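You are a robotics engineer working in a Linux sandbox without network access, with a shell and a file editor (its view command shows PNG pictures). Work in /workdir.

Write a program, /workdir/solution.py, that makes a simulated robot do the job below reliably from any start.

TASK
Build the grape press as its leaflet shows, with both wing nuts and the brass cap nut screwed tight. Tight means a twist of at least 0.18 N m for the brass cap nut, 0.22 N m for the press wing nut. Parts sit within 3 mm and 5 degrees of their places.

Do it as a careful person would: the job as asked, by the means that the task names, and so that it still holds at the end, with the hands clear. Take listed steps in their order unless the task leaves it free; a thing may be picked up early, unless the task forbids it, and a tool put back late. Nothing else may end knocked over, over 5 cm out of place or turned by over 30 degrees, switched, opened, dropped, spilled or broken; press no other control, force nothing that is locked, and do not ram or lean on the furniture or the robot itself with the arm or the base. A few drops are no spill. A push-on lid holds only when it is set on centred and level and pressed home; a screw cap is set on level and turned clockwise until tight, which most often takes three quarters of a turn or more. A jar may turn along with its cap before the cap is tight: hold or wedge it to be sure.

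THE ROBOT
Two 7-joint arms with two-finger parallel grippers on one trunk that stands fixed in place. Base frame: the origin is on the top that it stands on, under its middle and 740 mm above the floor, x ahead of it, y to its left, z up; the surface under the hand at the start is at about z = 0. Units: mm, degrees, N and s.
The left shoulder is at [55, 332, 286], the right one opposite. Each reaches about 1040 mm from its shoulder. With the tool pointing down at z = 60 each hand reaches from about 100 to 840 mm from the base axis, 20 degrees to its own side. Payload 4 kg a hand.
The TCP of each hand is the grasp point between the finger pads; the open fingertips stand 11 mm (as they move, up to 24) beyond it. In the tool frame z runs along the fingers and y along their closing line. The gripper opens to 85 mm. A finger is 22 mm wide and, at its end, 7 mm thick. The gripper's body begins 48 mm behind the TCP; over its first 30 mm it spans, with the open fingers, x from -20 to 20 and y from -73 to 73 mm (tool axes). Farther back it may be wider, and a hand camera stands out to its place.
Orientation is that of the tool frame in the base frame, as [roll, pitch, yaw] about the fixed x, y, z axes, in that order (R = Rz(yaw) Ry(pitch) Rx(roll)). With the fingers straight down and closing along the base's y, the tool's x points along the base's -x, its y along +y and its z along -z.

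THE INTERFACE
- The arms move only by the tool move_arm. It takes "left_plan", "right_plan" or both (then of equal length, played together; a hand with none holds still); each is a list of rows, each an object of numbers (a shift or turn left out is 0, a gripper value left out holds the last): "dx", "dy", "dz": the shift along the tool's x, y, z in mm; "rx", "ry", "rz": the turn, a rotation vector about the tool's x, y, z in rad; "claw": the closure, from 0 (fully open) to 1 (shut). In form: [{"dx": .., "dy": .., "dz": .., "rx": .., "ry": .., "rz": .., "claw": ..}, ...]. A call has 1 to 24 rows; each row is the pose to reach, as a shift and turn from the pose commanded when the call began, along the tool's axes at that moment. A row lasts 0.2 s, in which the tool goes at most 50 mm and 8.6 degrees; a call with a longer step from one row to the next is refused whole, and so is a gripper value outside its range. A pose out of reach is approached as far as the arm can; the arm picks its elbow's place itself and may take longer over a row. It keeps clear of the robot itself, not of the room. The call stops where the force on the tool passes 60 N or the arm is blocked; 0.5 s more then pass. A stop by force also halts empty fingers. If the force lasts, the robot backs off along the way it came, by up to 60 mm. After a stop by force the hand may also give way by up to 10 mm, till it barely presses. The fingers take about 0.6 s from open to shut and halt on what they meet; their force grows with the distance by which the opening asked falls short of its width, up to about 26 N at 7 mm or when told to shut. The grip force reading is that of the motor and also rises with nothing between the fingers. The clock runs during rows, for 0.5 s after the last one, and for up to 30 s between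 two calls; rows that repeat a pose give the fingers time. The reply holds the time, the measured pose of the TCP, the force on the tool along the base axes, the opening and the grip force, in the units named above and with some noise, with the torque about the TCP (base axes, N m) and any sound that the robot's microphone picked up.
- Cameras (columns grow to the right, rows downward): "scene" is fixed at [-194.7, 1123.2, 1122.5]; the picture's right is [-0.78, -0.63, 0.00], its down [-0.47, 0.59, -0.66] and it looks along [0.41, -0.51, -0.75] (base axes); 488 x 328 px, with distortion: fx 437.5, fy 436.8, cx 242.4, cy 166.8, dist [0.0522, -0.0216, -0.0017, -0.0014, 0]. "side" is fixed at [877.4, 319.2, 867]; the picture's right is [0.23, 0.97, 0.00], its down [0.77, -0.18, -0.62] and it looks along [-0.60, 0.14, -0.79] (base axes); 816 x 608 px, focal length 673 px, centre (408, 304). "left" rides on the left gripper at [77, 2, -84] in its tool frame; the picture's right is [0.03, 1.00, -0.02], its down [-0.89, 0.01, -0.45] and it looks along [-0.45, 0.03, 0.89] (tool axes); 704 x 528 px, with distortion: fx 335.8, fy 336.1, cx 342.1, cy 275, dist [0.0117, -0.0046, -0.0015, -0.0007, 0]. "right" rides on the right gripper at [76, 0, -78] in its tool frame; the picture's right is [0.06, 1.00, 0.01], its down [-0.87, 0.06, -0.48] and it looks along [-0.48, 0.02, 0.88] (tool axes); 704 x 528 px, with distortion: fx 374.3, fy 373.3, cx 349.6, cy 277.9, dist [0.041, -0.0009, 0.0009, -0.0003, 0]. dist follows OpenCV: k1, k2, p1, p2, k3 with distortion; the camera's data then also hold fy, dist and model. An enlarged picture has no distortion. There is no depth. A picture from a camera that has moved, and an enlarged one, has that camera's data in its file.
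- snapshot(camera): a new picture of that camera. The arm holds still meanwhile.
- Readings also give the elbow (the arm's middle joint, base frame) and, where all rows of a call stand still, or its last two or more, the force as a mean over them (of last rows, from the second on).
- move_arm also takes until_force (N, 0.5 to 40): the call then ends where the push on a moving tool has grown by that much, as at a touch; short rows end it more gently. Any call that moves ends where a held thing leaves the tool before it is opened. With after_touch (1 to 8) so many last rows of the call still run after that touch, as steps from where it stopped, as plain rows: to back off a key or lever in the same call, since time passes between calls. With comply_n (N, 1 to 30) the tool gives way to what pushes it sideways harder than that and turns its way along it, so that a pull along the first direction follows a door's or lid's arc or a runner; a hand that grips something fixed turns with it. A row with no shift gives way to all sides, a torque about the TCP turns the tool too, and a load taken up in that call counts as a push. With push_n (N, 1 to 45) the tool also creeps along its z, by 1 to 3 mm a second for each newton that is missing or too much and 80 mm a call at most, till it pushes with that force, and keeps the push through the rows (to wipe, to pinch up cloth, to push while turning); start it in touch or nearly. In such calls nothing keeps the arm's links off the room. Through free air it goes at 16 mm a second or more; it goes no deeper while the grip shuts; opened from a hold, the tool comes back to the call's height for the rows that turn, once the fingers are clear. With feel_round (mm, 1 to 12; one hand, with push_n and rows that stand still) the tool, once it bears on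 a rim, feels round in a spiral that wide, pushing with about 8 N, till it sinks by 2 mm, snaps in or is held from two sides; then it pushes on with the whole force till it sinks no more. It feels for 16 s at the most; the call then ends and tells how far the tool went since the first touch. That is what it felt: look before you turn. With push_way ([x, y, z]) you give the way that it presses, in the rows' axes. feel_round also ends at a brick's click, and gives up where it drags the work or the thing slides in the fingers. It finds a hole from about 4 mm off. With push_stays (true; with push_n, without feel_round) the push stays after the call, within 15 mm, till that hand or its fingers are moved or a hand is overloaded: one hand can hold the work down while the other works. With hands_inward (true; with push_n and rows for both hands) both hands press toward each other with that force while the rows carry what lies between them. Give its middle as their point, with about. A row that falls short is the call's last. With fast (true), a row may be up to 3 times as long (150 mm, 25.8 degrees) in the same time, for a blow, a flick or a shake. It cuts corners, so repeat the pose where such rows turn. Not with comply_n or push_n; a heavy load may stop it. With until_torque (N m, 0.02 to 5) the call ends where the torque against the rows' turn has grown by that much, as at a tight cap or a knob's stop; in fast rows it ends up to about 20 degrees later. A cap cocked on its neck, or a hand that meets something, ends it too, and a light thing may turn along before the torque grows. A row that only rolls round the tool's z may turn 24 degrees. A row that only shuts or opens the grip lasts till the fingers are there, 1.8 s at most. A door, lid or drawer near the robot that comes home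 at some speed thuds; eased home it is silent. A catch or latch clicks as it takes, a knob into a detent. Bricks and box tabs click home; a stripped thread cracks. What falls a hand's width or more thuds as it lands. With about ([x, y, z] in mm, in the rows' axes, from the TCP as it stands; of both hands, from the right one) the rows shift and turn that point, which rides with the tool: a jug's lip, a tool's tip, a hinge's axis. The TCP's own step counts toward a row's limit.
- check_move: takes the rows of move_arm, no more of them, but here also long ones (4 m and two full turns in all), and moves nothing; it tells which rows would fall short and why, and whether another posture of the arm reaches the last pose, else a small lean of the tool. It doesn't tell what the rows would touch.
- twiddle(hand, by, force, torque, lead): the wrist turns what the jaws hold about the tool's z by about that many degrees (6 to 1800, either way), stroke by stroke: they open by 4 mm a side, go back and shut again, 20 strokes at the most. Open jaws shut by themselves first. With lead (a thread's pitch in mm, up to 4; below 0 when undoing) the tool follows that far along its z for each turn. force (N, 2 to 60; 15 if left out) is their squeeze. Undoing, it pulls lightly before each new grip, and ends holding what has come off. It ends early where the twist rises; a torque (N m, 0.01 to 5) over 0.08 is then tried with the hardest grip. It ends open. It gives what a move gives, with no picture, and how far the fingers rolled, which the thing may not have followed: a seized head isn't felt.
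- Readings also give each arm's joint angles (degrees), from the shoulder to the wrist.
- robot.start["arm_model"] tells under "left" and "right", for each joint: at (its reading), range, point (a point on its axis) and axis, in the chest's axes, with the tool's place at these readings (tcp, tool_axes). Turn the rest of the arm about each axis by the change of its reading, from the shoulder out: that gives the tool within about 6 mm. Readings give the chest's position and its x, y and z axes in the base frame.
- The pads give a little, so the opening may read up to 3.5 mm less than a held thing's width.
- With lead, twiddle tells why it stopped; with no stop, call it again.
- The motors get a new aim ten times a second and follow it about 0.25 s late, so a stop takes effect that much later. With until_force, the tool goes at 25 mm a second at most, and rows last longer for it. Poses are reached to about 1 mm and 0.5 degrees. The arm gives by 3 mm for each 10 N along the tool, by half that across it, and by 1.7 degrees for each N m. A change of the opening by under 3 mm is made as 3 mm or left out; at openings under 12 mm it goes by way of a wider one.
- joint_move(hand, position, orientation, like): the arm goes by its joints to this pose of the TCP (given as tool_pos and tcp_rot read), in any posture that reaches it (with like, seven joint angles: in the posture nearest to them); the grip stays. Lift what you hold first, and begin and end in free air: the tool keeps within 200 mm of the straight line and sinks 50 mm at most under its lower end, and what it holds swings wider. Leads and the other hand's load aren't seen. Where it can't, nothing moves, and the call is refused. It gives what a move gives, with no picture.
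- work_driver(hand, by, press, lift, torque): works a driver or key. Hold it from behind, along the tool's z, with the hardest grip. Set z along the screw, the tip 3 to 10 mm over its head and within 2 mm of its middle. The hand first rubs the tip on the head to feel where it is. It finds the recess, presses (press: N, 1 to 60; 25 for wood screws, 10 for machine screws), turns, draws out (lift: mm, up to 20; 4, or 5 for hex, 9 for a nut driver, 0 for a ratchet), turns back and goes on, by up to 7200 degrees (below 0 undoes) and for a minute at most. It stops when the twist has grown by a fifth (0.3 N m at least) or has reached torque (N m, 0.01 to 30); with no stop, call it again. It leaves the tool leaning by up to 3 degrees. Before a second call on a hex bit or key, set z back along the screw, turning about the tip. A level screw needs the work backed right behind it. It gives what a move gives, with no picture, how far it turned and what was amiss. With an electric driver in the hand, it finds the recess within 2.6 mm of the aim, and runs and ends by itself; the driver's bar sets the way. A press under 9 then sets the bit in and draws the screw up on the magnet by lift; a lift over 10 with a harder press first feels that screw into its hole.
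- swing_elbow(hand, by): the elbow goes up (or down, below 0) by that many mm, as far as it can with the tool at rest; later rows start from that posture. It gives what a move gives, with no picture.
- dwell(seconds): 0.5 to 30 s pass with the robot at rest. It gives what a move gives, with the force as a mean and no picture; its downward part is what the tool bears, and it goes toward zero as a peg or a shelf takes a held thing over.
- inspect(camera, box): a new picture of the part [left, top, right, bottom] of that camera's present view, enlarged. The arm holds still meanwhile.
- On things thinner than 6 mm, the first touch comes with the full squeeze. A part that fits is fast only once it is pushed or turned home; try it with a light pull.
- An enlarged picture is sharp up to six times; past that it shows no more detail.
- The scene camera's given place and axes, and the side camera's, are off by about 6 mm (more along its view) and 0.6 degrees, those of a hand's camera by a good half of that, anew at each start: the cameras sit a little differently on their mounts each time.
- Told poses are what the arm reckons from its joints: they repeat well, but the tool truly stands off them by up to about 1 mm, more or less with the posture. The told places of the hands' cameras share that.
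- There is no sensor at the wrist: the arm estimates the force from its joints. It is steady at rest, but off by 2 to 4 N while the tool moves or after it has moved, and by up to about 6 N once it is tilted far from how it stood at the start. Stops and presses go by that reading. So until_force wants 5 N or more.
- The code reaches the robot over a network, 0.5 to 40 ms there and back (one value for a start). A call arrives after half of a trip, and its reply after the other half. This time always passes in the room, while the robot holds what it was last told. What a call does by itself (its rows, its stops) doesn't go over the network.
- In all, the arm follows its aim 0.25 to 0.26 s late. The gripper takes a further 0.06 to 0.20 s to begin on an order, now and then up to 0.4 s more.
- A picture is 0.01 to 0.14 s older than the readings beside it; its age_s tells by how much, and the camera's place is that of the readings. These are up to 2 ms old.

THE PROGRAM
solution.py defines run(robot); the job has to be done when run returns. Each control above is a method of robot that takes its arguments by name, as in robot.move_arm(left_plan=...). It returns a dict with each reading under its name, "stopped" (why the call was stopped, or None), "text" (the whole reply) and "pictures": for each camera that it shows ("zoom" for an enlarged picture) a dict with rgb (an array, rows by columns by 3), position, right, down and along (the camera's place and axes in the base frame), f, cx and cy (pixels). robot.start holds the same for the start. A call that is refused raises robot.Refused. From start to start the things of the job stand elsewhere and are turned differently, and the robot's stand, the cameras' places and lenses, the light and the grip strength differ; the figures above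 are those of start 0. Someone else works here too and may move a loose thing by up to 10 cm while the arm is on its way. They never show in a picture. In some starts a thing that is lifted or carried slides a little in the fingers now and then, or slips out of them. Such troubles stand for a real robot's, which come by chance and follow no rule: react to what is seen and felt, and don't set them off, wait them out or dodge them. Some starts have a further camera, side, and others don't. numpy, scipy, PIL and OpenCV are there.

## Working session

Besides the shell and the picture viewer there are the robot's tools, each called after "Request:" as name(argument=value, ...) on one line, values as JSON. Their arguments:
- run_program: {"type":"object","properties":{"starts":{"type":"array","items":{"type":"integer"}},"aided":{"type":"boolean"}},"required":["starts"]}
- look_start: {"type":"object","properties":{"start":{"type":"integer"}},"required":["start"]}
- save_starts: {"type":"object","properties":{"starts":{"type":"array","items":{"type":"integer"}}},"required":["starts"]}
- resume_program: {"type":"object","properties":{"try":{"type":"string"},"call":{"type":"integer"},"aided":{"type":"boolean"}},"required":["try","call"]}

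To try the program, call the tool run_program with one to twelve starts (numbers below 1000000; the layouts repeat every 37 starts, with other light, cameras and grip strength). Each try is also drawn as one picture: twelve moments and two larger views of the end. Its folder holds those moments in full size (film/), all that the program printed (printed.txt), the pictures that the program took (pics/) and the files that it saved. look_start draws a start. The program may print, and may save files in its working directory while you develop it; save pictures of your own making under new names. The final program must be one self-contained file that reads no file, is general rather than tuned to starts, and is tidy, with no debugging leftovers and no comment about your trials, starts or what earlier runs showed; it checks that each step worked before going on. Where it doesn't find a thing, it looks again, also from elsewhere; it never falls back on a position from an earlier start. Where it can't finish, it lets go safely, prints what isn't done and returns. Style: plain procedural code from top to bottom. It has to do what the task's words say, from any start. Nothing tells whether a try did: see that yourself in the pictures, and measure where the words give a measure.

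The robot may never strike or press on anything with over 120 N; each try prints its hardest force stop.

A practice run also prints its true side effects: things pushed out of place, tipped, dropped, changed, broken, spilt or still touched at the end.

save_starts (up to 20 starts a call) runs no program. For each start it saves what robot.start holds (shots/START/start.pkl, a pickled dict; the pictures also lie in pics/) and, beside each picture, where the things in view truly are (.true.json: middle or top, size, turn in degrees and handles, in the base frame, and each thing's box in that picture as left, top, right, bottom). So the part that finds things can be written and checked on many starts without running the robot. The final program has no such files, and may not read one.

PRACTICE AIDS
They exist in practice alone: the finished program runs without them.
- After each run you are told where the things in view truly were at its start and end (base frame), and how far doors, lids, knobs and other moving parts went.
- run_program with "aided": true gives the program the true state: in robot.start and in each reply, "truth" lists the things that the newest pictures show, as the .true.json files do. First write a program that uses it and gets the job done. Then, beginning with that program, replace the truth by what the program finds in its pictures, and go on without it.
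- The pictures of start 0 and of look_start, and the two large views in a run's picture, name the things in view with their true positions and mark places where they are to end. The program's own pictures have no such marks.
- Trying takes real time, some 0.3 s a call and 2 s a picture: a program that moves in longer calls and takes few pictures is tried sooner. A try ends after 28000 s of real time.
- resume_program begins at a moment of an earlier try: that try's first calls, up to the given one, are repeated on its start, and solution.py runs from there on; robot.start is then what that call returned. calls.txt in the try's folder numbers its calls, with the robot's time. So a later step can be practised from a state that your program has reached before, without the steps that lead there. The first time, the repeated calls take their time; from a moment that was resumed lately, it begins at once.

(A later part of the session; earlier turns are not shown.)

```bash
cd /workdir && cat src/f_survey.py
```

```text
# ---------------------------------------------------------------- finding things

class Stuck(Exception):
    """The job can't go on."""


LOOSE_PARTS = {"full rack": 1, "crossbar": 1, "hoop": 1, "strainer": 1, "handle": 1, "wing nut": 2, "washer": 2, "cap nut": 1}
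ON_TABLE = (5, 5, 0.7, 0.1, 0.1, 10)
AT_REST = (1.5, 1.5, 0.7, 0.3, 0.3, 2)
IN_RACK = (3, 3, 0.7, 1.5, 1.5, 8)
PERCHED = (4, 4, 4, 8, 8, 8)
MAP_CELL, MAP_SIDE = 3, 400


def placed_on(job, pose, seat):
    """The pose of a seat that is given at nominal size in the frame of another pose."""
    return sized(job, pose) @ seat @ inv(sized(job, np.eye(4)))


def resting(job, name, spot, pose):
    """A part's pose, shifted so that it rests on a spot."""
    points = apply(sized(job, pose), SHAPES[name].points)
    return shift(*spot[:2] - points.mean(0)[:2], spot[2] - points[:, 2].min()) @ pose


def lowest_of(job, name, pose):
    return apply(sized(job, pose), SHAPES[name].points)[:, 2].min()


def lying(job, name, pose):
    """The nearest pose in which a part can rest on the bare table."""
    ups = [(turn(x=lean) @ turn(z=roll + yaw))[2, :3] for lean, roll in [(0, 0), *PARTS[name].falls]
           for yaw in range(0, 360, PARTS[name].period or 2)]
    up = max(ups, key=lambda up: up @ pose[2, :3])
    return resting(job, name, np.r_[middle_of(job, name, pose)[:2], job.base.pose[2, 3]], pose @ turn(*swing(up, pose[2, :3])))


def upended(job, name, pose):
    return placed_on(job, pose, shift(z=SHAPES[name].points[:, 2].max()) @ turn(x=180))


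def bodies(job, things=None, but=None):
    return [(SHAPES[thing.name], sized(job, thing.pose)) for thing in things or job.things if thing is not but]


def named(job, name):
    return [thing for thing in job.things if thing.name == name]


def leanings(pose, along=(0,)):
    """A stave's pose, and those that it takes when it tips against either wall of its pocket and by these angles along it."""
    return [pose @ shift(z=12) @ turn(x, y) @ shift(z=-12) for x in (0, -5, 5) for y in along]


def apart(a, b):
    return norm(a[:2, 3] - b[:2, 3])


def off_robot(hand, tool):
    """Whether a pose high over the table keeps the hand and the wrist well away from the robot's columns."""
    return all(norm(point[:2] - SHOULDER[hand][:2]) > 190 and (point[0] > 200 or point[1] * SIDE[hand] > 450 and point[0] > -100)
               for point in apply(tool, [(0, 0, 0), (0, 0, -WRIST_TO_TCP)]))


def spots_round(centre, radius, spacing):
    steps = np.arange(-radius, radius + 1, spacing)
    return np.array([centre + (x, y, 0) for x in steps for y in steps if np.hypot(x, y) <= radius and centre[0] + x > -110])


def sweep(job, centre, radius):
    """Yields pictures, from places not used before, that together show the table round a point."""
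    spots = spots_round(centre, radius, radius / 10)
    views = []
    for view in itertools.product(SIDE, range(-75, 111, 15), (300, 420, 540), range(-150, 151, 60)):
        hand, bearing, distance, twist = view
        tool = from_polar(hand, (bearing * SIDE[hand], distance, 400, 0, 0, twist))
        if off_robot(hand, tool) and view not in job.views_used[-30:]:
            views.append((view, tool, (abs(seen_at(job, hand, tool, spots) - (0.5, 0.31)) < (0.42, 0.23)).all(1)))
    wanted = 2 - norm(spots - centre, axis=1) / radius
    while True:
        view, tool, shown = max(views, key=lambda entry: wanted @ entry[2] * (1 if entry[0][0] == job.hand else 0.6))
        if wanted @ shown < 4:
            return
        wanted[shown] = 0
        job.views_used.append(view)
        visit(job, view[0], tool)
        width, height = job.cameras[view[0]].frame
        for left in (0, 0.375 * width):
            yield take_picture(job, view[0], (left, 0, left + 0.625 * width, 0.625 * height))


def view_radius(name):
    return max(60 if name == "stave" else 45, PARTS[name].radius + 20)


def aim_of(picture, height):
    return shift(*on_plane(picture, np.array(picture.image.shape[1::-1]) / 2, height))


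def views_of(job, hands, point, count):
    """Hands and tool poses that show a point: the steepest view first, then each as unlike the others as can be."""
    options = []
    leans = [np.eye(4)] + [turn(22 * np.cos(a), 22 * np.sin(a)) for a in np.arange(8) * np.pi / 4]
    for hand, lean, yaw, aside in itertools.product(hands, leans, range(0, 360, 40), (-0.45, 0, 0.45)):
        mount = job.cameras[hand].mount
        for depth in range(330, 750, 50):
            tool = shift(*point) @ lean @ turn(z=yaw) @ DOWN @ shift(*-apply(mount, depth * np.array([aside, -0.3, 1])))
            if tool[2, 3] > TRAVEL_HEIGHT and leeway(hand, tool) > 3 and off_robot(hand, tool):
                eye = (tool @ mount)[:3, 3] - point
                options.append(Record(view=(hand, tool), effort=norm(eye[:2]) + depth + 600 + 150 * (hand != job.hand),
                                      traits=np.r_[tool[:2, 0], 3 * tool[:2, 2], eye[:2] / 250, 2 * aside]))
                break
    chosen = sorted(options, key=lambda option: option.effort)[:1]
    while 0 < len(chosen) < min(count, len(options)):
        chosen.append(max(options, key=lambda option: min(norm(option.traits - other.traits) for other in chosen) / option.effort))
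    return [option.view for option in chosen]


def find_base(job):
    """Finds the press's base roughly, starting where the scene camera points."""
    scene = camera_pose(job.robot.start["pictures"]["scene"])
    centre = scene[:3, 3] - scene[:3, 2] * scene[2, 3] / scene[2, 2]
    centre[:2] = np.clip(centre[:2], (200, -500), (450, 500))
    for picture in itertools.chain.from_iterable(sweep(job, centre, radius) for radius in (300, 400, 800)):
        for job.size in (0.95, 1.03):
            best = locate(job, picture, "base", aim_of(picture, 0), 330, 180, (20, 20, 25, 0.4, 0.4, 5), 2)[0]
            if best.score > PARTS["base"].sure and best.share > 0.6:
                eye = picture.pose[:3, 3]
                stretch = eye[2] / (eye[2] - best.pose[2, 3])
                job.size *= stretch
                job.base.pose = shift(*eye + (best.pose[:3, 3] - eye) * stretch) @ turn(z=yaw_of(best.pose))
                return
    raise Stuck("the base was not found")


def adjust(job, sightings):
    """Finds the base's pose, the kit's size and the cameras' mounts that best explain the sightings; tells the misfit."""
    def unpack(values):
        mounts = {hand: nudged(job.cameras[hand].told, step) for hand, step in zip(SIDE, values[5:].reshape(2, 6))}
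        return job.base.pose @ shift(*values[:3]) @ turn(z=values[3]), 1 + values[4] / 100, mounts

    def misfits(values):
        base, stretch, mounts = unpack(values)
        errors = [inv(tool) @ base @ inv(shift(*seen[:3, 3] * (stretch - 1)) @ seen) @ inv(mounts[hand]) for hand, tool, seen in sightings]
        return np.concatenate([np.r_[error[:3, 3] / 0.5, turn_of(error) / 0.07] for error in errors]
                              + [values[5:] / np.tile(np.repeat((6, 0.5), 3), 2)])

    solution = least_squares(misfits, np.zeros(17), loss="soft_l1")
    job.base.pose, stretch, mounts = unpack(solution.x)
    job.size *= stretch
    for hand in SIDE:
        job.cameras[hand].mount = mounts[hand]
    return np.median(abs(solution.fun))


def calibrate(job):
    """Looks at the base from many sides to learn its pose, the kit's size and how the hand cameras truly sit."""
    middle = apply(job.base.pose, (0, 0, 75))
    pictures = []
    for hand in sorted(SIDE, key=lambda hand: hand != job.hand):
        for _, tool in sorted(views_of(job, [hand], middle, 7), key=lambda view: posture(*view)[3]):
            visit(job, hand, tool)
            pictures.append((hand, look(job, hand, middle, 150)))
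    for heights in ((-15, 0, 15), (0,)):
        sightings = []
        for hand, picture in pictures:
            picture.pose = picture.tool @ job.cameras[hand].mount
            best = best_of(locate(job, picture, "base", shift(z=z) @ job.base.pose, 41, 3, (15, 15, 15, 1, 1, 3), 2)[0] for z in heights)
            if best.score > PARTS["base"].sure:
                sightings.append((hand, picture.tool, inv(picture.pose) @ best.pose))
        if len(sightings) < 5:
            return False
        misfit = adjust(job, sightings)
    return misfit < 2


def add_to_map(job, layers, picture):
    """Adds up, seen from above: the number of views, the rise from table to paper colour, and the sharp edges."""
    corner, counts = job.base.pose[:3, 3] - np.array([1, 1, 0]) * MAP_SIDE * MAP_CELL / 2, (MAP_SIDE, MAP_SIDE)
    pale, covered = plan_view(picture, cv2.medianBlur(picture.image @ np.float32([-1, 0, 2]), 5), corner, MAP_CELL, counts)
    pale = cv2.morphologyEx(pale, cv2.MORPH_CLOSE, np.ones((5, 5)))
    rise = cv2.Sobel(pale, -1, 1, 0) + 1j * cv2.Sobel(pale, -1, 0, 1)
    sharp = abs(edge_field(cv2.morphologyEx(picture.image, cv2.MORPH_CLOSE, np.ones((9, 9))))) > 0.005
    sharp = plan_view(picture, cv2.dilate(np.uint8(sharp), np.ones((15, 15))), corner + (0, 0, 20), MAP_CELL, counts)[0]
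    layers += covered * np.array([covered, rise / (abs(rise) + 2), sharp])


def read_map(job, layers):
    """Finds the leaflet by its lower edge, which faces the base, and the patches where other things lie."""
    views, half = layers[0].real, MAP_SIDE // 2
    across, along = np.meshgrid(*[(np.arange(MAP_SIDE) - half) * MAP_CELL] * 2)
    edges = []
    for yaw in range(0, 360, 2):
        rise = (layers[1] * np.exp(-1j * np.radians(yaw))).real / (views + 0.5)
        rise = cv2.warpAffine(rise, cv2.getRotationMatrix2D((half, half), yaw, 1), rise.shape)
        rise = cv2.blur(rise, (3, 400 // MAP_CELL)) * (across > 130) * (np.hypot(across, along) < 450)
        edges.append((rise.max(), yaw, across.flat[rise.argmax()], along.flat[rise.argmax()]))
    _, yaw, x, y = max(edges)
    job.leaflet = shift(*job.base.pose[:3, 3]) @ turn(z=yaw) @ shift(x, y)
    busy = cv2.morphologyEx(np.uint8(layers[2].real > 0.55 * views), cv2.MORPH_CLOSE, np.ones((5, 5)))
    busy = cv2.morphologyEx(busy, cv2.MORPH_OPEN, cv2.getStructuringElement(cv2.MORPH_ELLIPSE, (21, 21)))[::3, ::3] > 0
    job.clutter = job.base.pose[:3, 3] + np.dstack([across, along, 0 * along])[::3, ::3][busy]


def is_on(job, thing, pose, margin):
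    """Whether a pose lies within a margin of a thing's footprint."""
    return (SHAPES[thing.name].footprint @ (*apply(inv(sized(job, thing.pose)), pose[:3, 3])[:2], 1)).max() < margin


def is_taken(job, pose, things):
    """Whether a sighting falls on the leaflet, the robot or one of these things."""
    x, y, _ = apply(inv(job.leaflet), pose[:3, 3])
    return (0 < x < 400 and abs(y) < 190 or norm(COLUMNS.points[:, :2] - pose[:2, 3], axis=1).min() < 5
            or any(is_on(job, thing, pose, 8) for thing in things))


def sightings_in(job, picture, name):
    part = PARTS[name]
    found = locate(job, picture, name, aim_of(picture, job.base.pose[2, 3]), 330, 180, ON_TABLE, 6 if part.radius < 65 else 2)
    return [sighting for sighting in found if sighting.score > part.sure and sighting.share > (0.95 if part.radius < 65 else 0.6)]


def survey(job):
    """Finds all the loose parts, and what else stands round the base."""
    layers = np.zeros((3, MAP_SIDE, MAP_SIDE), complex)
    sightings = {name: [] for name in LOOSE_PARTS}
    for radius in (480, 480, 560, 700):
        for picture in sweep(job, job.base.pose[:3, 3], radius):
            add_to_map(job, layers, picture)
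            for name in LOOSE_PARTS:
                sightings[name] += sightings_in(job, picture, name)
        read_map(job, layers)
        job.things, missing = [job.base], []
        for name, count in LOOSE_PARTS.items():
            for sighting in sorted(sightings[name], key=lambda sighting: -sighting.score * sighting.share ** 0.3):
                if count and not is_taken(job, sighting.pose, job.things) and apart(sighting.pose, job.base.pose) < radius + 60:
                    job.things.append(Record(name=name, pose=sighting.pose, seat=None))
                    count -= 1
            missing += [name] * count
        if not missing:
            break
    else:
        raise Stuck("not found: " + ", ".join(missing))
    for thing in job.things:
        if PARTS[thing.name].radius > 40:
            job.clutter = job.clutter[norm(job.clutter - thing.pose[:3, 3], axis=1) > PARTS[thing.name].radius + 25]


def find_staves(job):
    """Finds the rack and each stave on it. Wood on wood shows poorly, so several views have to agree."""
    rack = named(job, "full rack")[0]
    rack.name, best_score, pictures, guesses, staves = "rack", 0, [], [], []
    for hand, tool in views_of(job, SIDE, apply(rack.pose, (0, 0, 70)), 6):
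        visit(job, hand, tool)
        picture = look(job, hand, apply(rack.pose, (0, 0, 70)), 135)
        pictures.append(picture)
        best = locate(job, picture, "full rack", rack.pose, 100, 180, ON_TABLE)[0]
        if best.score > best_score:
            rack.pose, best_score = best.pose, best.score
        screens = bodies(job)
        found = [fit(job, [picture], "stave", guess, IN_RACK, 1.5, screens)
                 for seat in RACK_SEATS for guess in leanings(placed_on(job, rack.pose, seat))]
        found += locate(job, picture, "stave", placed_on(job, rack.pose, shift(z=10)), 125, 12, IN_RACK, 25, screens)
        guesses += [sighting.pose for sighting in found if sighting.score > 0.2 and is_on(job, rack, sighting.pose, 3)]
        if len(pictures) < 3:
            continue
        agreed, staves = [fit(job, pictures, "stave", guess, IN_RACK, 1, screens) for guess in guesses], []
        for sighting in sorted(agreed, key=lambda sighting: -sighting.score):
            if not any(is_on(job, stave, sighting.pose, 6) for stave in staves):
                staves.append(Record(name="stave", pose=sighting.pose, seat=None, score=sighting.score))
        if len(staves) >= 10 and staves[9].score > 0.24:
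            break
    if len(staves) < 10:
        raise Stuck("not all staves were found")
    job.things += staves[:10]


def wipe_out(job, picture, things):
    """Wipes the edges of these things out of a picture."""
    known, screens = np.zeros((*picture.image.shape[:2], 2), np.float32), bodies(job, things)
    for thing in things:
        view = edges_in_view(job, picture, thing.name, thing.pose, screens)
        for a, b in zip(*[project(picture, apply(sized(job, thing.pose), view.points + along * view.ways)) for along in (-2, 2)]):
            doubled = -np.exp(2j * np.angle((b - a) @ (1, 1j)))
            cv2.line(known, a.round().astype(int), b.round().astype(int), (doubled.real, doubled.imag), 5)
    picture.edges[(known * picture.edges[..., :2]).sum(2) > 0.85 * picture.edges[..., 2], :2] = 0


def fresh(job, name, sightings, others, count):
    """The best sightings of a part, without those that fall on a better one or on one of the other things."""
    middles, kept = [middle_of(job, thing.name, thing.pose) for thing in others], []
    for sighting in sorted(sightings, key=lambda sighting: -sighting.score):
        if (len(kept) < count and sighting.share > 0.45 and not is_taken(job, sighting.pose, [])
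                and norm(middles - middle_of(job, name, sighting.pose), axis=1).min() > 10
                and not any(is_near(sighting.pose, better.pose, 20, 20) for better in kept)):
            kept.append(sighting)
    return kept


def guesses_in(job, picture, name, spot, others):
    """The poses, upright or fallen over, that a picture suggests for a part near a spot of the table."""
    upright = locate(job, picture, name, shift(*spot), 220, 180, ON_TABLE, 12 if PARTS[name].radius < 65 else 2)
    yaws, tumbles = np.arange(0, 360, 700 / norm(np.ptp(SHAPES[name].points, axis=0))), [*PARTS[name].falls, *PARTS[name].props]
    poses = [resting(job, name, spot + (x, y, 0), turn(z=yaw) @ turn(x=lean) @ turn(z=roll))
             for x, y, yaw, (lean, roll) in itertools.product((-120, 0, 120), (-120, 0, 120), yaws, tumbles)]
    fallen = sorted(slide_into_place(job, picture, name, poses, 70), key=lambda sighting: sighting.score)[-400:]
    fallen = [fit(job, [picture], name, sighting.pose, PERCHED, 2) for sighting in fallen]
    return [sighting.pose for sighting in fresh(job, name, upright, others, 3) + fresh(job, name, fallen, others, 6)]


def pictures_of(job, point, radius, count, known):
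    """Pictures from several sides of what lies round a point, without the edges of the known things."""
    pictures = []
    for hand, tool in views_of(job, SIDE, point, count):
        visit(job, hand, tool)
        pictures.append(look(job, hand, point, radius))
        wipe_out(job, pictures[-1], known)
    return pictures


def settle(job, pictures, name, guess, heights, others):
    """The fit of a part that lies on the table or, where that matches much better, on something at one of these heights.

    The pictures disagree by a millimetre or two, so each of them gives its score with a shift of its own."""
    ray, screens = pictures[0].pose[:3, 3] - middle_of(job, name, guess), bodies(job, others)
    level = fit(job, pictures, name, lying(job, name, guess), ON_TABLE, 2, screens)
    perched = best_of(fit(job, pictures, name, shift(*ray * z / ray[2]) @ guess, PERCHED, 2, screens) for z in heights)
    perched = fit_round(job, pictures, name, perched.pose, (0.8, 0.8, 0.8, 5, 5, 5), screens)
    for sighting in (level, perched):
        singles = [fit(job, [picture], name, sighting.pose, AT_REST, 1, screens) for picture in pictures]
        sighting.score = sum(single.score * single.share for single in singles) / max(sum(single.share for single in singles), 1.5)
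    sunk = job.base.pose[2, 3] - lowest_of(job, name, perched.pose)
    return perched if perched.score > level.score + 0.07 and sunk < 4 and name != "base" else level


def search(job, name, spot, others):
    """The likeliest places of a part near a spot, by what several wide views agree on; each as a list of poses."""
    pictures, sightings = pictures_of(job, spot + (0, 0, 20), 180, 4, others), []
    for index, picture in enumerate(pictures):
        sightings += [settle(job, pictures[index:] + pictures[:index], name, guess, range(0, 140, 10), others)
                      for guess in guesses_in(job, picture, name, spot, others)]
    places = []
    for sighting in fresh(job, name, [sighting for sighting in sightings if sighting.score > 0.25], others, 20):
        near = [poses for poses in places if norm(middle_of(job, name, poses[0]) - middle_of(job, name, sighting.pose)) < 20]
        if near:
            near[0].append(sighting.pose)
        else:
            places.append([sighting.pose] + [upended(job, name, sighting.pose)] * (PARTS[name].radius < 30))
    return places[:4]


def find_again(job, part, source):
    """Looks for a part where it last rested, then in ever wider circles. Enlarged pictures have to bear out what is found."""
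    others = [thing for thing in job.things if thing is not part and (part is not job.base or thing.seat is None)]
    name, centre = part.name, np.r_[middle_of(job, part.name, part.pose)[:2], job.base.pose[2, 3]]
    spots = sorted(spots_round(centre, 540, 180), key=lambda spot: norm(spot - centre))
    for poses in itertools.chain([leanings(source, (0, -8, 8, -16, 16))], (poses for spot in spots for poses in search(job, name, spot, others))):
        if pictures := pictures_of(job, middle_of(job, name, poses[0]), view_radius(name), 3, others):
            best = best_of(settle(job, pictures, name, pose, (-3, 0, 3), others) for pose in poses)
            if best.score > min(0.4, PARTS[name].sure + 0.08):
                pose = upended(job, name, best.pose) if PARTS[name].reversible and lean_of(best.pose) > 90 else best.pose
                part.pose = pose @ turn(z=180 * (abs(yaw_of(inv(part.pose) @ pose)) > 90))
                return
    raise Stuck(f"the {name} is lost")
```

```bash
cd /workdir && cat src/g_plan.py
```

```text
# ---------------------------------------------------------------- choosing grips

HOVER = 85
UNFIT = 1000
TILTS = (0, -10, 10, -20, 20, -32, 32, -40, 40, -48, 48, -56)


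@functools.cache
def cloud(name):
    """Points all over a part, for keeping clear of it."""
    points = np.vstack([outline(SHAPES[name], np.array(eye))[0] for eye in ((1e4, 0, 0), (0, 1e4, 0))])
    return points[np.unique((points / 4).round(), axis=0, return_index=True)[1]]


def obstacles(job, but=None):
    """Points on all that a hand must keep clear of. The base's spout may be on either side."""
    leaflet = [(0.55 * z - 5, y, z) for z in range(0, 310, 12) for y in range(-228, 229, 12)]
    spouts = [(x, side * y, z) for x in range(-14, 15, 4) for y in range(88, 109, 4) for z in (26, 37) for side in (-1, 1)]
    return np.vstack([COLUMNS.points, apply(job.leaflet, leaflet), apply(sized(job, job.base.pose), spouts)]
                     + [apply(sized(job, thing.pose), cloud(thing.name)) for thing in job.things if thing is not but])


def clearance(tool, width, points):
    """The distance from the gripper to the nearest of the points that stand higher than its fingertips."""
    lowest = apply(tool, [(x, 0, fingertip(width)) for x in (-11, 11)])[:, 2].min()
    local = apply(inv(tool), points[points[:, 2] > lowest])
    local = local[(abs(local[:, :2]) < (125, 95)).all(1)]
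    return min((local @ solid.planes[:, :3].T + solid.planes[:, 3]).max(1).min(initial=20) for solid in fingers(width).solids + WRIST_SOLIDS)


def is_hemmed_in(hand, tool, width):
    """Whether the arm would meet the other arm or the mast at a tool pose, or the gripper would on its way up."""
    shoulder, other = SHOULDER[hand][:2], SHOULDER[hand][:2] * (1, -1)
    arm = np.linspace(shoulder, apply(tool, (0, 0, -WRIST_TO_TCP))[:2], 30)
    if norm(arm - other, axis=1).min() < 115 or norm(arm - (-110, 0), axis=1).min() < 110:
        return True
    points = COLUMNS.points[(norm(COLUMNS.points[:, :2] - tool[:2, 3], axis=1) < 250)
                            & ((norm(COLUMNS.points[:, :2] - shoulder, axis=1) > 100) | (COLUMNS.points[:, 2] < 400))]
    polar = to_polar(hand, tool)
    return len(points) > 0 and any(clearance(from_polar(hand, raised(hand, polar, height)), width, points) < 0
                                   for height in np.linspace(150, TRAVEL_HEIGHT, 4))


def awkwardness(job, hand, tool, width, points, rise):
    """The cost of working at a tool pose, from which the hand must be able to back off and to rise."""
    lean = lean_of(tool @ DOWN)
    corners = [CAMERA_CORNER] + [(x, side * (width / 2 + 7), fingertip(width) - 6) for x in (-9, 9) for side in (-1, 1)]
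    if lean > 59 or apply(tool, corners)[:, 2].min() < job.base.pose[2, 3] + 3:
        return UNFIT
    poses = [tool, tool @ shift(z=-HOVER), shift(z=rise) @ tool]
    if any(leeway(hand, pose, 172) < 0 for pose in poses):
        return UNFIT
    if lean > 35 and norm(points - apply(tool, (0, 0, -WRIST_TO_TCP)), axis=1).min() < 110:
        return UNFIT
    points = points[norm(points[:, :2] - tool[:2, 3], axis=1) < 130 + 2 * lean + points[:, 2]]
    gap = min(clearance(pose, width, points) for pose in poses + [tool @ shift(z=-HOVER / 2)])
    if gap < -3 or is_hemmed_in(hand, poses[1], width):
        return UNFIT
    crowding = 20 - clearance(tool, width, np.vstack([job.clutter + (0, 0, z) for z in (20, 45)]))
    failures = sum(4 + 8 * (other == hand and is_near(pose, tool, 30, 25)) for other, pose in job.failed if norm((pose - tool)[:3, 3]) < 20)
    strain = max(0, *(15 - leeway(hand, pose) for pose in poses))
    tightness = 20 / gap - 1 if gap > 1 else 45 - 10 * gap
    return (lean / 15) ** 2 + (strain / 10) ** 2 + tightness + crowding * (1 + (lean / 22) ** 2) / 15 + failures


def top_at(points, spot):
    return points[norm((points - spot)[:, :2], axis=1) < 18, 2].max()


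def grasp_at(job, place, frame, tilt, room, play, slant=0, risk=0):
    """A grasp, with the tool's pose in the part's frame before and after the pads have taken out its slant."""
    width = place.width * job.size
    inset = min(room / (np.cos(np.radians(tilt)) + abs(np.sin(np.radians(tilt)))), 13)
    corner = max(0, 11 - inset) * np.clip(tilt / 25, -1, 1)
    reach = turn(y=tilt) @ DOWN @ shift(-corner, 0, inset - fingertip(width))
    return Record(before=frame @ turn(x=-slant) @ reach, tool=frame @ reach, tilt=tilt, slant=slant, centre=frame[:3, 3],
                  width=width, open=round(width + play), risk=risk + 2.5 * (14 - play))


def grasps(job, name, pose):
    """All the ways to take a part that stands upright."""
    for place, tilt, play in itertools.product(PARTS[name].grips, TILTS, (14, 6)):
        for yaw in place.yaws:
            yield grasp_at(job, place, shift(*place.centre * job.size) @ turn(z=yaw), tilt, place.room * job.size, play)


def rescues(job, name, pose):
    """All the ways to take a fallen part with a level closing line: as deep as may be, or else just by its top."""
    points = apply(sized(job, pose), cloud(name))
    floor = max(points[:, 2].min(), job.base.pose[2, 3])
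    for place in PARTS[name].grips + PARTS[name].rescues:
        centre = apply(sized(job, pose), place.centre)
        lever = norm((centre - middle_of(job, name, pose))[:2])
        for yaw, tilt in itertools.product(place.yaws, TILTS):
            x, y, z, _ = (pose @ turn(z=yaw))[2]
            frame = shift(*place.centre * job.size) @ turn(z=yaw) @ turn(y=np.degrees(np.arctan2(x, z)))
            slant = np.degrees(np.arctan2(y, np.hypot(x, z)))
            depths = (floor + 0.5, 14, 0), (floor + 0.5, 6, 0), (top_at(points, centre) - 5, 8, 10 + 2 * abs(tilt))
            for level, play, risk in depths if abs(slant) < 30 else ():
                grasp = grasp_at(job, place, frame, tilt, centre[2] - level, play, slant, risk + abs(slant) / 10 + lever / 2)
                if PARTS[name].radius < 30 or clearance(pose @ grasp.before, grasp.open, points) > 0:
                    yield grasp


def presses(job, name, pose):
    """The ways to set the shut fingertips on the top of a part, in the form of grasps."""
    points = apply(sized(job, pose), cloud(name))
    for centre in apply(sized(job, pose), np.unique([place.centre for place in PARTS[name].grips + PARTS[name].rescues], axis=0)):
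        top = shift(*centre[:2], top_at(points, centre))
        for yaw, tilt in itertools.product(ANY_YAW, TILTS):
            tool = inv(pose) @ top @ turn(z=yaw) @ turn(y=tilt) @ DOWN @ shift(-11 * np.sign(tilt), 0, -fingertip(0))
            yield Record(before=tool, tool=tool, tilt=tilt, risk=norm(centre - points.mean(0)) / 10, width=0, open=0)


def is_started(part, goal):
    """Whether a part that fastens has begun to go onto its seat, so that it must not be lifted."""
    return (part.name == "hoop" or "nut" in part.name) and is_near(part.pose, goal, 16, 360)


def best_plan(job, part, source, goals, seat=None, ways=grasps):
    """The least awkward hand and grasp that take a part from a pose to one of the goals.

    On its seat a nut needs room to turn. A tilt that brings the camera low spoils the view."""
    points, screwed = obstacles(job, but=part), seat is not None and "nut" in part.name

    def least_cost(grasp):
        return grasp.risk + (grasp.tilt / 15) ** 2

    def cost_at(hand, tool, width, rise):
        key = id(part), hand, (tool.round(2) + 0).tobytes(), width, rise
        if key not in job.costs:
            job.costs[key] = awkwardness(job, hand, tool, width, points, rise)
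        return job.costs[key]

    best = Record(cost=UNFIT, part=part)
    for grasp, hand in itertools.product(sorted(ways(job, part.name, source), key=least_cost), SIDE):
        if screwed and (grasp.tilt or grasp.width > 35) or least_cost(grasp) > best.cost:
            continue
        taking = (cost_at(hand, source @ grasp.before, grasp.open, 40 * (ways is not presses)) + 0.3 * (hand != job.hand) + grasp.risk
                  + max(0, grasp.tilt - 20) * (0.3 if seat is None else 1))
        for goal in goals:
            if taking < best.cost:
                cost = taking + max(cost_at(hand, goal @ turn(z=-angle) @ grasp.tool, grasp.open, PARTS[part.name].hover)
                                    for angle in range(0, 201 if screwed else 1, 40))
                if cost < best.cost:
                    best = Record(cost=cost, part=part, hand=hand, grasp=grasp, source=source, goal=goal, seat=seat)
    return best


def cheapest(plans):
    return min(plans, key=lambda plan: plan.cost)


def dearer(plan, extra):
    return Record(**vars(plan) | {"cost": plan.cost + extra})


def table_bounds(job):
    """The lines round the area that is surely table."""
    spots = [middle_of(job, thing.name, thing.pose) for thing in job.things] + [job.leaflet[:3, 3], *SHOULDER.values()]
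    return ConvexHull(np.array(spots)[:, :2]).equations


def free_spots(job, part, goal):
    """Spots to set a part down between the hand that is nearest to it and the hand that is nearest to its goal."""
    points, bounds = np.vstack([obstacles(job, but=part), job.clutter]), table_bounds(job)
    shoulders = [min(SHOULDER.values(), key=lambda shoulder: norm(shoulder[:2] - pose[:2, 3])) for pose in (part.pose, goal)]

    def cost(spot):
        room = norm(points[:, :2] - spot[:2], axis=1).min() - PARTS[part.name].radius
        stretch = max(abs(norm(shoulder[:2] - spot[:2]) - 480) for shoulder in shoulders)
        return UNFIT if room < 15 or (bounds @ (*spot[:2], 1)).max() > 0 else (stretch / 130) ** 4 + 60 / room

    spots = []
    for spot in sorted(spots_round(job.base.pose[:3, 3], 500, 25), key=cost):
        if len(spots) < 10 and cost(spot) < UNFIT and all(norm(spot - other) > 85 for other in spots):
            spots.append(spot)
    return spots


def drag_plan(job, part):
    """How to drag a part that can't be gripped over the bare table, to where it has more room."""
    own, bounds = apply(sized(job, part.pose), cloud(part.name)), table_bounds(job)
    points = np.vstack([obstacles(job, but=part), job.clutter + (0, 0, 6)])
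    tree = KDTree(points[points[:, 2] > own[:, 2].min() + 4])

    def cost(pull):
        end = own.mean(0) + pull
        if tree.query(np.linspace(own + 4 * pull / norm(pull), own + pull, 30))[0].min() < 2.5 or own[:, 2].min() > job.base.pose[2, 3] + 5:
            return UNFIT
        return 60 + 500 / (norm((tree.data - end)[:, :2], axis=1).min() + 5) + max(0, *bounds @ (*end[:2], 1))

    pulls = sorted([apply(turn(z=yaw), (length, 0, 0)) for yaw in ANY_YAW for length in (12, 50, 100)], key=cost)
    return cheapest(dearer(best_plan(job, part, part.pose, [shift(*pull) @ part.pose], ways=presses), cost(pull)) for pull in pulls[:5])


def righting_plan(job, part, goal):
    """How to stand a fallen part up again, or else to lay it where that can be done. A squat part tips the last bit by itself."""
    def places(pose):
        pose = resting(job, part.name, np.zeros(3), pose)
        return [shift(*spot) @ turn(z=yaw) @ pose for spot in spots for yaw in ANY_YAW]

    def righting(pose):
        share = 1 if part.name == "stave" else min(0.74, 92 / lean_of(pose))
        return best_plan(job, part, pose, places(turn(*swing(pose[:3, 2], (0, 0, 1)) * share) @ pose), ways=rescues)

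    spots = free_spots(job, part, goal)
    sources = [part.pose] + [upended(job, part.name, part.pose)] * PARTS[part.name].reversible
    best = cheapest(map(righting, sources))
    if best.cost < 55 or best_plan(job, part, part.pose, [part.pose], ways=rescues).cost >= UNFIT:
        return best
    relay = best_plan(job, part, part.pose, [place for place in places(part.pose)[:90] if righting(place).cost < 45], ways=rescues)
    return cheapest([best, dearer(relay, 45)])


def likenesses(name, pose, free=False):
    """The poses that are as good as this one for a part; a free one may have any turn."""
    return [pose @ turn(z=yaw) for yaw in (ANY_YAW if free or not PARTS[name].period else (0, 180))]


def with_relay(job, best, parts, goals, seat):
    """The plan, or a better one that first sets one of the parts down where another hand or grip can take it."""
    for part in sorted(parts, key=lambda part: part is not best.part):
        for spot in free_spots(job, part, goals[0])[:5] if best.cost > 16 else []:
            for place in [shift(*spot) @ turn(z=yaw) for yaw in range(0, max(PARTS[part.name].period, 1), 45)]:
                onward = best_plan(job, part, place, goals, seat).cost + 8
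                if onward < best.cost:
                    best = cheapest([best, dearer(best_plan(job, part, part.pose, likenesses(part.name, place)), onward)])
    return best


def fitting_plan(job, parts, goals, seat):
    """How to bring one of these upright parts to a seat. Those that stand in the way of others come first."""
    def urgency(part):
        return min([apart(part.pose, other.pose) for other in parts if other is not part] + [apart(part.pose, job.base.pose) - 90, 35])

    plans = []
    for part in sorted(parts, key=urgency):
        plans.append(best_plan(job, part, part.pose, goals, seat))
        if plans[-1].cost < 7:
            break
    return with_relay(job, cheapest(plans), parts, goals, seat)


def plan_for(job, name, seat):
    """How to bring a loose part to a seat, or a step nearer to it. A fallen part comes first, unless it is hard to get at."""
    def or_drag(plan):
        return plan if plan.cost < 70 else cheapest([plan, drag_plan(job, plan.part)])

    goal, job.costs = placed_on(job, job.base.pose, seat), {}
    goals, loose = likenesses(name, goal, "nut" in name), [thing for thing in named(job, name) if thing.seat is None]
    loose = [part for part in loose if is_on(job, job.base, shift(*middle_of(job, name, part.pose)), 0)] or loose
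    plans = [or_drag(righting_plan(job, part, goal)) for part in loose if is_fallen(part.pose)]
    upright = [part for part in loose if not is_fallen(part.pose)]
    if not upright or any(plan.cost < 90 for plan in plans):
        return cheapest(plans)
    for part in upright:
        if is_started(part, goal):
            return best_plan(job, part, part.pose, [end for end in goals if "nut" in name or is_near(end, part.pose, 16, 95)], seat)
    return cheapest(plans + [or_drag(fitting_plan(job, upright, goals, seat))])
```

```bash
cd /workdir && ls runs | tail -30; for r in runs/05[5-9]_* runs/060_*; do echo "== $r"; cut -c1-260 $r/printed.txt | head -30; done
```

```text
053_start113
053_start114
053_start115
053_start116
053_start117
053_start118
053_start119
053_start120
053_start121
053_start122
054_start123
054_start124
054_start125
054_start126
054_start127
054_start128
054_start129
054_start130
054_start131
054_start132
054_start133
054_start134
055_start131
056_start131
057_start131
058_start131
059_start123
060_start127
061_start131
062_start131
== runs/055_start131
1454.0 [357.2, 117.2, 218.0] [-179.8, -0.3, 54.6] 24.4 [0.6, -0.6, -1.0] stopped in row 6 (left hand): the force on the tool changed by as much as was asked; the commanded pose now lies on the row's line, as far along as the tool got ["left joints allow a turn
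1502.5 [357.1, 116.6, 215.8] [-179.6, 0.6, -86.1] 36.4 [-0.4, 0.1, -1.8] None ['fingers rolled: 680.0', 'strokes: 5']
1503.3 [357.0, 116.5, 218.0] [-179.6, 0.6, -86.1] 36.4 [-0.1, -0.4, -2.2] None ["left joints allow a turn about the tool's z of: [200.0, -300.0]"]
1552.6 [357.9, 116.5, 216.0] [179.2, -0.2, 133.5] 37.2 [0.6, -0.7, -2.0] None ['fingers rolled: 680.0', 'strokes: 5']
1553.3 [357.2, 116.6, 217.3] [179.2, -0.2, 133.5] 37.2 [-0.9, -2.0, -1.4] None ["left joints allow a turn about the tool's z of: [60.0, -360.0]"]
1613.0 [356.3, 116.8, 214.9] [179.0, 0.4, 173.3] 36.7 [-0.6, 0.1, -3.0] None ['fingers rolled: 680.0', 'strokes: 5']
1613.8 [356.5, 116.9, 217.3] [179.0, 0.5, 173.3] 36.7 [0.4, 0.2, -1.5] None ["left joints allow a turn about the tool's z of: [100.0, -330.0]"]
1676.9 [356.8, 116.1, 226.5] [179.0, 1.1, -169.0] 0.0 [0.0, -0.8, -1.5] the grip shut on nothing ['fingers rolled: 378.0', 'strokes: 6', 'stopped: the grip shut on nothing']
1677.6 [356.8, 116.1, 226.5] [179.0, 1.1, -169.0] 0.0 [0.0, -0.6, -1.8] None ["left joints allow a turn about the tool's z of: [120.0, -310.0]"]
1679.7 [356.8, 116.1, 226.5] [179.0, 1.1, -169.0] 0.0 [0.1, -0.8, -1.6] the jaws are shut, and hold nothing ['fingers rolled: 0.0', 'strokes: 0', 'stopped: the jaws are shut, and hold nothing']
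1680.4 [356.9, 116.1, 226.5] [179.0, 1.1, -169.0] 0.0 [0.1, -0.8, -1.7] None ["left joints allow a turn about the tool's z of: [120.0, -310.0]"]
1682.4 [356.9, 116.1, 226.5] [179.0, 1.1, -169.0] 0.0 [0.0, -0.8, -1.6] the jaws are shut, and hold nothing ['fingers rolled: 0.0', 'strokes: 0', 'stopped: the jaws are shut, and hold nothing']
1683.2 [356.9, 116.1, 226.5] [179.0, 1.1, -169.0] 0.0 [0.1, -0.8, -1.7] None ["left joints allow a turn about the tool's z of: [120.0, -310.0]"]
== runs/056_start131
1463.0 [357.1, 117.2, 214.6] [-180.0, -0.1, -85.2] 37.5 [0.0, -0.3, -0.6] None ['fingers rolled: 140.0', 'strokes: 2']
1472.2 [357.1, 117.3, 214.1] [179.8, -0.1, 134.9] 37.5 [0.2, 0.0, -1.3] None ['fingers rolled: 140.0', 'strokes: 2']
1490.4 [357.2, 117.2, 214.0] [179.9, 0.1, 114.7] 36.7 [-0.6, -1.1, -0.4] None ['fingers rolled: 140.0', 'strokes: 2']
1507.2 [357.4, 117.8, 214.7] [179.8, 0.2, 94.6] 36.4 [-0.3, -0.4, -1.5] None ['fingers rolled: 140.0', 'strokes: 2']
1531.6 [357.1, 117.1, 214.5] [179.6, 0.1, 134.4] 37.2 [0.0, -1.4, -1.6] None ['fingers rolled: 140.0', 'strokes: 3']
1547.9 [357.4, 116.5, 214.3] [179.9, 0.1, 114.3] 36.4 [-0.4, -0.8, -2.5] None ['fingers rolled: 140.0', 'strokes: 2']
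1565.1 [357.3, 116.9, 213.7] [-180.0, -0.1, 94.4] 36.7 [-0.3, 0.1, -2.0] None ['fingers rolled: 140.0', 'strokes: 2']
1588.8 [357.1, 117.1, 214.5] [179.8, -0.3, 134.2] 36.1 [1.4, -1.2, -1.1] None ['fingers rolled: 140.0', 'strokes: 3']
1605.5 [357.3, 116.8, 214.8] [-179.9, -0.1, 114.1] 36.1 [1.4, 0.4, -1.6] None ['fingers rolled: 140.0', 'strokes: 2']
1622.7 [357.2, 117.0, 214.2] [-180.0, 0.0, 94.0] 36.4 [-0.2, 0.1, -2.5] None ['fingers rolled: 140.0', 'strokes: 2']
1647.0 [356.8, 117.1, 214.5] [179.6, 0.0, 133.8] 37.2 [0.6, -1.6, -3.1] None ['fingers rolled: 140.0', 'strokes: 3']
1663.7 [357.2, 117.2, 214.8] [180.0, -0.2, 113.7] 36.7 [-2.3, -1.1, -0.8] None ['fingers rolled: 140.0', 'strokes: 2']
1680.6 [357.5, 116.3, 213.8] [180.0, 0.2, 93.8] 36.4 [0.1, -1.1, -1.2] None ['fingers rolled: 140.0', 'strokes: 2']
1712.5 [357.5, 116.7, 214.8] [-179.9, 0.3, 134.5] 36.7 [-0.6, 0.8, -1.8] None ['fingers rolled: 140.0', 'strokes: 4']
1731.7 [358.0, 116.0, 214.9] [-179.9, 0.0, 114.2] 36.1 [-2.0, -0.4, -2.8] None ['fingers rolled: 140.0', 'strokes: 2']
1750.9 [357.1, 116.7, 215.2] [-180.0, 0.2, 94.3] 36.4 [0.0, -1.0, -1.6] None ['fingers rolled: 140.0', 'strokes: 2']
1775.8 [357.2, 116.9, 214.9] [179.8, -0.3, 134.5] 37.2 [-1.8, -0.4, -2.7] None ['fingers rolled: 140.0', 'strokes: 3']
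1795.0 [357.4, 116.8, 215.1] [-179.8, 0.2, 114.4] 36.1 [-0.5, -0.4, -0.7] None ['fingers rolled: 140.0', 'strokes: 2']
1815.6 [357.2, 116.6, 214.5] [179.7, 0.3, 94.6] 36.4 [-1.3, -1.5, -1.6] None ['fingers rolled: 140.0', 'strokes: 2']
1841.2 [357.2, 117.0, 215.5] [-179.9, 0.1, 134.8] 37.2 [-0.1, -0.7, -2.2] None ['fingers rolled: 140.0', 'strokes: 3']
1861.4 [357.1, 117.2, 214.7] [-180.0, 0.1, 115.0] 37.2 [-1.3, -0.5, -1.5] None ['fingers rolled: 140.0', 'strokes: 2']
1881.2 [357.5, 117.1, 215.1] [179.8, 0.4, 94.9] 36.4 [-1.1, -0.5, -1.5] None ['fingers rolled: 140.0', 'strokes: 2']
1906.3 [356.9, 116.9, 215.1] [179.4, 0.0, 135.1] 37.2 [1.3, -0.9, -1.3] None ['fingers rolled: 140.0', 'strokes: 3']
1926.5 [357.3, 116.9, 214.7] [-180.0, 0.1, 115.2] 36.7 [-1.5, -1.5, -1.4] None ['fingers rolled: 140.0', 'strokes: 2']
0 1941.6 [357.0, 116.9, 212.9] [179.9, 0.2, 100.0] 36.4 [0.1, -0.3, -2.0] None ['fingers rolled: 60.0', 'strokes: 1']
1 1956.7 [357.4, 116.4, 214.6] [-179.6, -0.1, 101.2] 37.5 [-0.8, -0.6, -3.1] None ['fingers rolled: 60.0', 'strokes: 1']
2 1980.1 [356.9, 117.2, 215.2] [-179.9, 0.2, 142.8] 37.5 [-1.2, -0.9, -2.6] None ['fingers rolled: 60.0', 'strokes: 2']
3 1996.3 [357.0, 117.1, 214.9] [-180.0, -0.2, 144.5] 37.5 [-0.4, -1.4, -1.5] None ['fingers rolled: 60.0', 'strokes: 2']
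4 2013.1 [357.5, 116.8, 218.2] [180.0, 0.1, 145.8] 36.1 [-0.8, -1.1, -1.4] None ['fingers rolled: 60.0', 'strokes: 2']
5 2037.4 [357.4, 117.2, 217.9] [179.8, -0.2, 145.8] 36.1 [-2.0, -1.2, -1.3] None ['fingers rolled: 60.0', 'strokes: 3']
== runs/057_start131
1 0.2 20 1791.6 213.2 168.3 36.7 0.1 [0.3, -0.03, 0.0] the twist at the wrist rose to the torque asked for ['fingers rolled: 17.0', 'strokes: 2']
1 0.2 60 1807.8 213.4 169.3 36.7 0.1 [0.01, 0.02, 0.25] the twist at the wrist rose to the torque asked for ['fingers rolled: 17.0', 'strokes: 2']
1 0.25 20 1816.5 214.3 130.1 37.2 0.1 [0.18, -0.13, 0.04] None ['fingers rolled: 60.0', 'strokes: 1']
1 0.25 60 1827.3 213.4 130.1 36.7 0.1 [0.06, -0.13, 0.06] None ['fingers rolled: 60.0', 'strokes: 1']
1 0.28 20 1837.9 213.5 130.0 36.7 0.0 [0.08, 0.08, -0.01] None ['fingers rolled: 60.0', 'strokes: 1']
1 0.28 60 1848.2 213.6 130.1 36.7 0.1 [0.16, -0.13, 0.09] None ['fingers rolled: 60.0', 'strokes: 1']
1 0.31 20 1858.5 213.5 130.0 37.2 0.0 [0.08, -0.19, 0.13] None ['fingers rolled: 60.0', 'strokes: 1']
1 0.31 60 1868.8 213.0 129.6 37.2 0.0 [0.08, -0.04, 0.21] None ['fingers rolled: 60.0', 'strokes: 1']
4 0.2 20 1883.2 217.7 -172.5 36.1 0.2 [0.07, -0.1, 0.08] the twist at the wrist rose to the torque asked for ['fingers rolled: 2.0', 'strokes: 2']
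4 0.2 60 1897.3 218.1 -171.5 36.1 0.1 [0.03, -0.1, 0.1] the twist at the wrist rose to the torque asked for ['fingers rolled: 1.0', 'strokes: 2']
4 0.25 20 1914.4 215.1 127.8 37.2 0.1 [0.12, -0.14, 0.08] None ['fingers rolled: 60.0', 'strokes: 2']
4 0.25 60 1925.8 218.0 130.4 36.1 0.0 [0.14, -0.15, 0.0] None ['fingers rolled: 60.0', 'strokes: 1']
4 0.28 20 1944.7 215.3 129.6 37.2 0.0 [0.05, -0.11, 0.13] None ['fingers rolled: 60.0', 'strokes: 2']
4 0.28 60 1956.2 218.1 129.9 36.1 0.1 [0.0, -0.29, 0.02] None ['fingers rolled: 60.0', 'strokes: 1']
4 0.31 20 1975.8 218.0 167.4 37.2 0.0 [-0.06, -0.15, 0.16] None ['fingers rolled: 60.0', 'strokes: 2']
4 0.31 60 1986.6 218.0 130.0 36.1 0.1 [0.06, -0.02, 0.03] None ['fingers rolled: 60.0', 'strokes: 1']
1990.9 213.4 -169.9 24.4 30.7 [0.09, -0.16, 0.18] None []
1992.2 213.5 -173.6 24.4 30.8 [0.04, -0.13, 0.08] None []
1993.5 213.5 -177.7 24.4 30.2 [0.06, -0.08, 0.12] None []
1994.9 213.5 178.2 24.4 31.0 [-0.02, -0.2, 0.31] None []
1996.2 213.5 174.1 24.1 30.9 [-0.14, -0.19, 0.16] None []
1997.6 213.5 170.4 24.1 30.5 [0.07, -0.23, 0.11] None []
== runs/058_start131
1780.1 219.6 -170.1 24.1 30.8 [0.4, -0.7, -1.2] [-0.13, 0.12, 0.07] 
1781.8 219.6 -170.1 24.1 31.1 [0.0, -0.3, 3.0] [0.03, 0.15, -0.03] 
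1783.5 219.6 -170.1 24.1 30.7 [-1.0, 1.2, 8.6] [0.05, 0.2, 0.03] 
1785.3 219.6 -170.1 24.1 30.5 [-2.0, 2.2, 13.6] [0.15, 0.18, 0.04] 
1787.0 219.0 -170.1 24.1 30.7 [-1.6, 2.3, 16.3] [0.16, 0.27, 0.09] 
1788.7 217.8 -170.1 24.1 30.9 [-2.3, 3.5, 17.4] [0.16, 0.06, 0.09] 
1790.5 217.7 -170.1 24.1 31.4 [-3.3, 4.5, 22.4] [0.12, 0.1, 0.14] 
1792.2 217.7 -170.1 24.1 30.3 [-4.0, 5.6, 27.1] [0.13, 0.1, 0.14] 
-1 0.21 1801.9 210.9 149.8 37.5 0.0 [-0.5, -1.2, -0.8] [0.15, -0.11, 0.16]  fingers rolled: 40.0 strokes: 1
-1 0.22 1818.2 211.5 167.9 36.7 0.1 [-0.4, -0.4, -2.2] [-0.02, -0.02, 0.0] the twist at the wrist rose to the torque asked for fingers rolled: 17.0 strokes: 2
-1 0.23 1837.0 212.0 147.8 37.5 0.1 [-1.4, -1.1, -1.1] [0.13, -0.14, 0.01]  fingers rolled: 40.0 strokes: 2
-1 0.24 1846.1 211.8 149.8 37.5 0.1 [-0.6, 0.2, -1.8] [-0.07, -0.06, 0.12]  fingers rolled: 40.0 strokes: 1
1 0.21 1863.8 212.9 150.0 37.2 0.1 [-0.8, -1.0, -1.1] [0.14, -0.09, 0.07]  fingers rolled: 40.0 strokes: 2
1 0.22 1880.2 214.3 170.0 36.7 0.0 [-1.7, -0.6, -1.9] [0.13, -0.2, 0.14] the twist at the wrist rose to the torque asked for fingers rolled: 18.0 strokes: 2
1 0.23 1896.4 213.8 170.0 36.7 0.1 [-1.0, -0.7, -2.7] [0.05, -0.11, 0.06] the twist at the wrist rose to the torque asked for fingers rolled: 21.0 strokes: 2
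1 0.24 1912.4 213.1 167.7 36.7 0.0 [-1.5, -0.2, -0.4] [-0.06, -0.21, 0.03] the twist at the wrist rose to the torque asked for fingers rolled: 17.0 strokes: 2
1921.1 212.6 -170.0 24.4 30.8 [-1.0, 0.7, -1.2] [-0.24, -0.13, 0.2] 
1926.5 212.6 163.1 24.4 30.9 [-1.8, -2.8, -0.6] [0.3, -0.17, 0.29] 
1928.0 212.6 162.9 24.4 30.3 [-1.6, -2.6, -0.3] [0.41, -0.18, 0.15] 
1933.5 212.6 162.8 24.4 31.0 [-1.8, -2.3, -0.5] [0.35, -0.2, 0.15] 
1942.9 212.7 -170.2 24.4 30.4 [-1.7, 1.7, -1.9] [0.21, -0.03, 0.15] 
1945.6 213.2 126.9 24.4 30.4 [-1.7, -0.9, -2.5] [-0.04, -0.19, 0.3] 
1947.1 213.2 126.8 24.4 31.1 [-1.7, -0.5, -2.5] [-0.01, -0.21, 0.21] 
1952.7 213.2 126.8 24.4 30.5 [-1.6, -0.5, -2.7] [0.0, -0.22, 0.17] 
1962.6 212.2 -170.2 24.4 30.3 [-1.0, 1.9, -1.1] [0.39, -0.06, 0.12] 
1963.7 213.5 144.4 24.4 30.7 [-2.4, 3.3, 1.0] [0.0, 0.01, 0.2] 
1965.2 213.5 144.4 24.4 30.5 [-2.4, 3.8, 1.4] [-0.05, 0.02, 0.17] 
1970.7 213.5 144.3 24.4 30.6 [-2.0, 3.4, 1.0] [0.1, 0.05, 0.12] 
== runs/059_start123
0.2 1619.7 214.6 140.6 35.8 0.1 -1.1 0.07  fingers rolled: 60.0 strokes: 1
0.25 1629.8 213.4 140.5 35.8 0.0 -2.6 0.28  fingers rolled: 60.0 strokes: 1
0.3 1640.0 214.5 140.5 35.8 0.0 -2.7 0.27  fingers rolled: 60.0 strokes: 1
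0.35 1651.3 214.2 140.5 35.8 0.1 -1.2 0.18  fingers rolled: 60.0 strokes: 1
0.4 1670.6 213.7 141.4 35.5 0.0 -2.7 0.37  fingers rolled: 60.0 strokes: 2
0.45 1680.8 214.2 140.2 35.8 0.1 -2.4 0.35  fingers rolled: 60.0 strokes: 1
0.5 1692.1 214.3 140.5 35.5 0.1 -0.6 0.23  fingers rolled: 60.0 strokes: 1
1696.4 217.9 -159.4 23.7 32.0 -1.7 0.1 
1698.1 217.9 -159.4 23.7 31.7 6.3 0.13 
1699.8 217.8 -159.3 23.7 32.0 13.7 0.17 
1701.5 217.6 -159.2 23.7 31.8 20.6 0.19 
1703.3 214.4 -159.3 23.7 32.0 20.4 0.21 
1705.0 211.5 -159.3 23.7 31.7 19.2 0.25 
1706.7 211.5 -159.3 23.7 32.1 28.2 0.27 
== runs/060_start127
0.2 1631.3 222.4 -136.8 37.6 0.0 -0.5 -0.2 the twist at the wrist rose to the torque asked for fingers rolled: 32.0 strokes: 2
0.25 1645.9 222.0 -133.1 37.6 0.0 -0.5 -0.1 the twist at the wrist rose to the torque asked for fingers rolled: 1.0 strokes: 2
0.3 1660.2 221.6 -136.0 37.6 0.0 0.3 -0.07 the twist at the wrist rose to the torque asked for fingers rolled: 2.0 strokes: 2
0.35 1674.5 222.0 -137.9 37.6 0.1 0.1 -0.16 the twist at the wrist rose to the torque asked for fingers rolled: 2.0 strokes: 2
0.4 1683.1 222.0 170.3 37.6 0.0 -0.1 -0.08  fingers rolled: 60.0 strokes: 1
0.45 1693.2 222.1 170.1 37.6 0.0 0.0 -0.03  fingers rolled: 60.0 strokes: 1
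0.5 1703.5 221.6 170.4 37.6 0.0 1.0 -0.08  fingers rolled: 60.0 strokes: 1
1708.0 226.6 -129.5 25.2 31.8 -0.1 -0.13 
1709.8 226.6 -129.5 25.2 31.4 5.7 -0.14 
1711.5 226.6 -129.5 25.2 32.4 11.5 -0.15 
1713.2 226.5 -129.5 25.2 31.8 16.7 -0.16 
1714.9 226.5 -129.5 25.2 31.8 23.0 -0.14 
1716.7 225.0 -129.6 25.2 31.9 27.1 -0.14 
1718.4 224.9 -129.6 25.2 31.7 32.4 -0.17 
```

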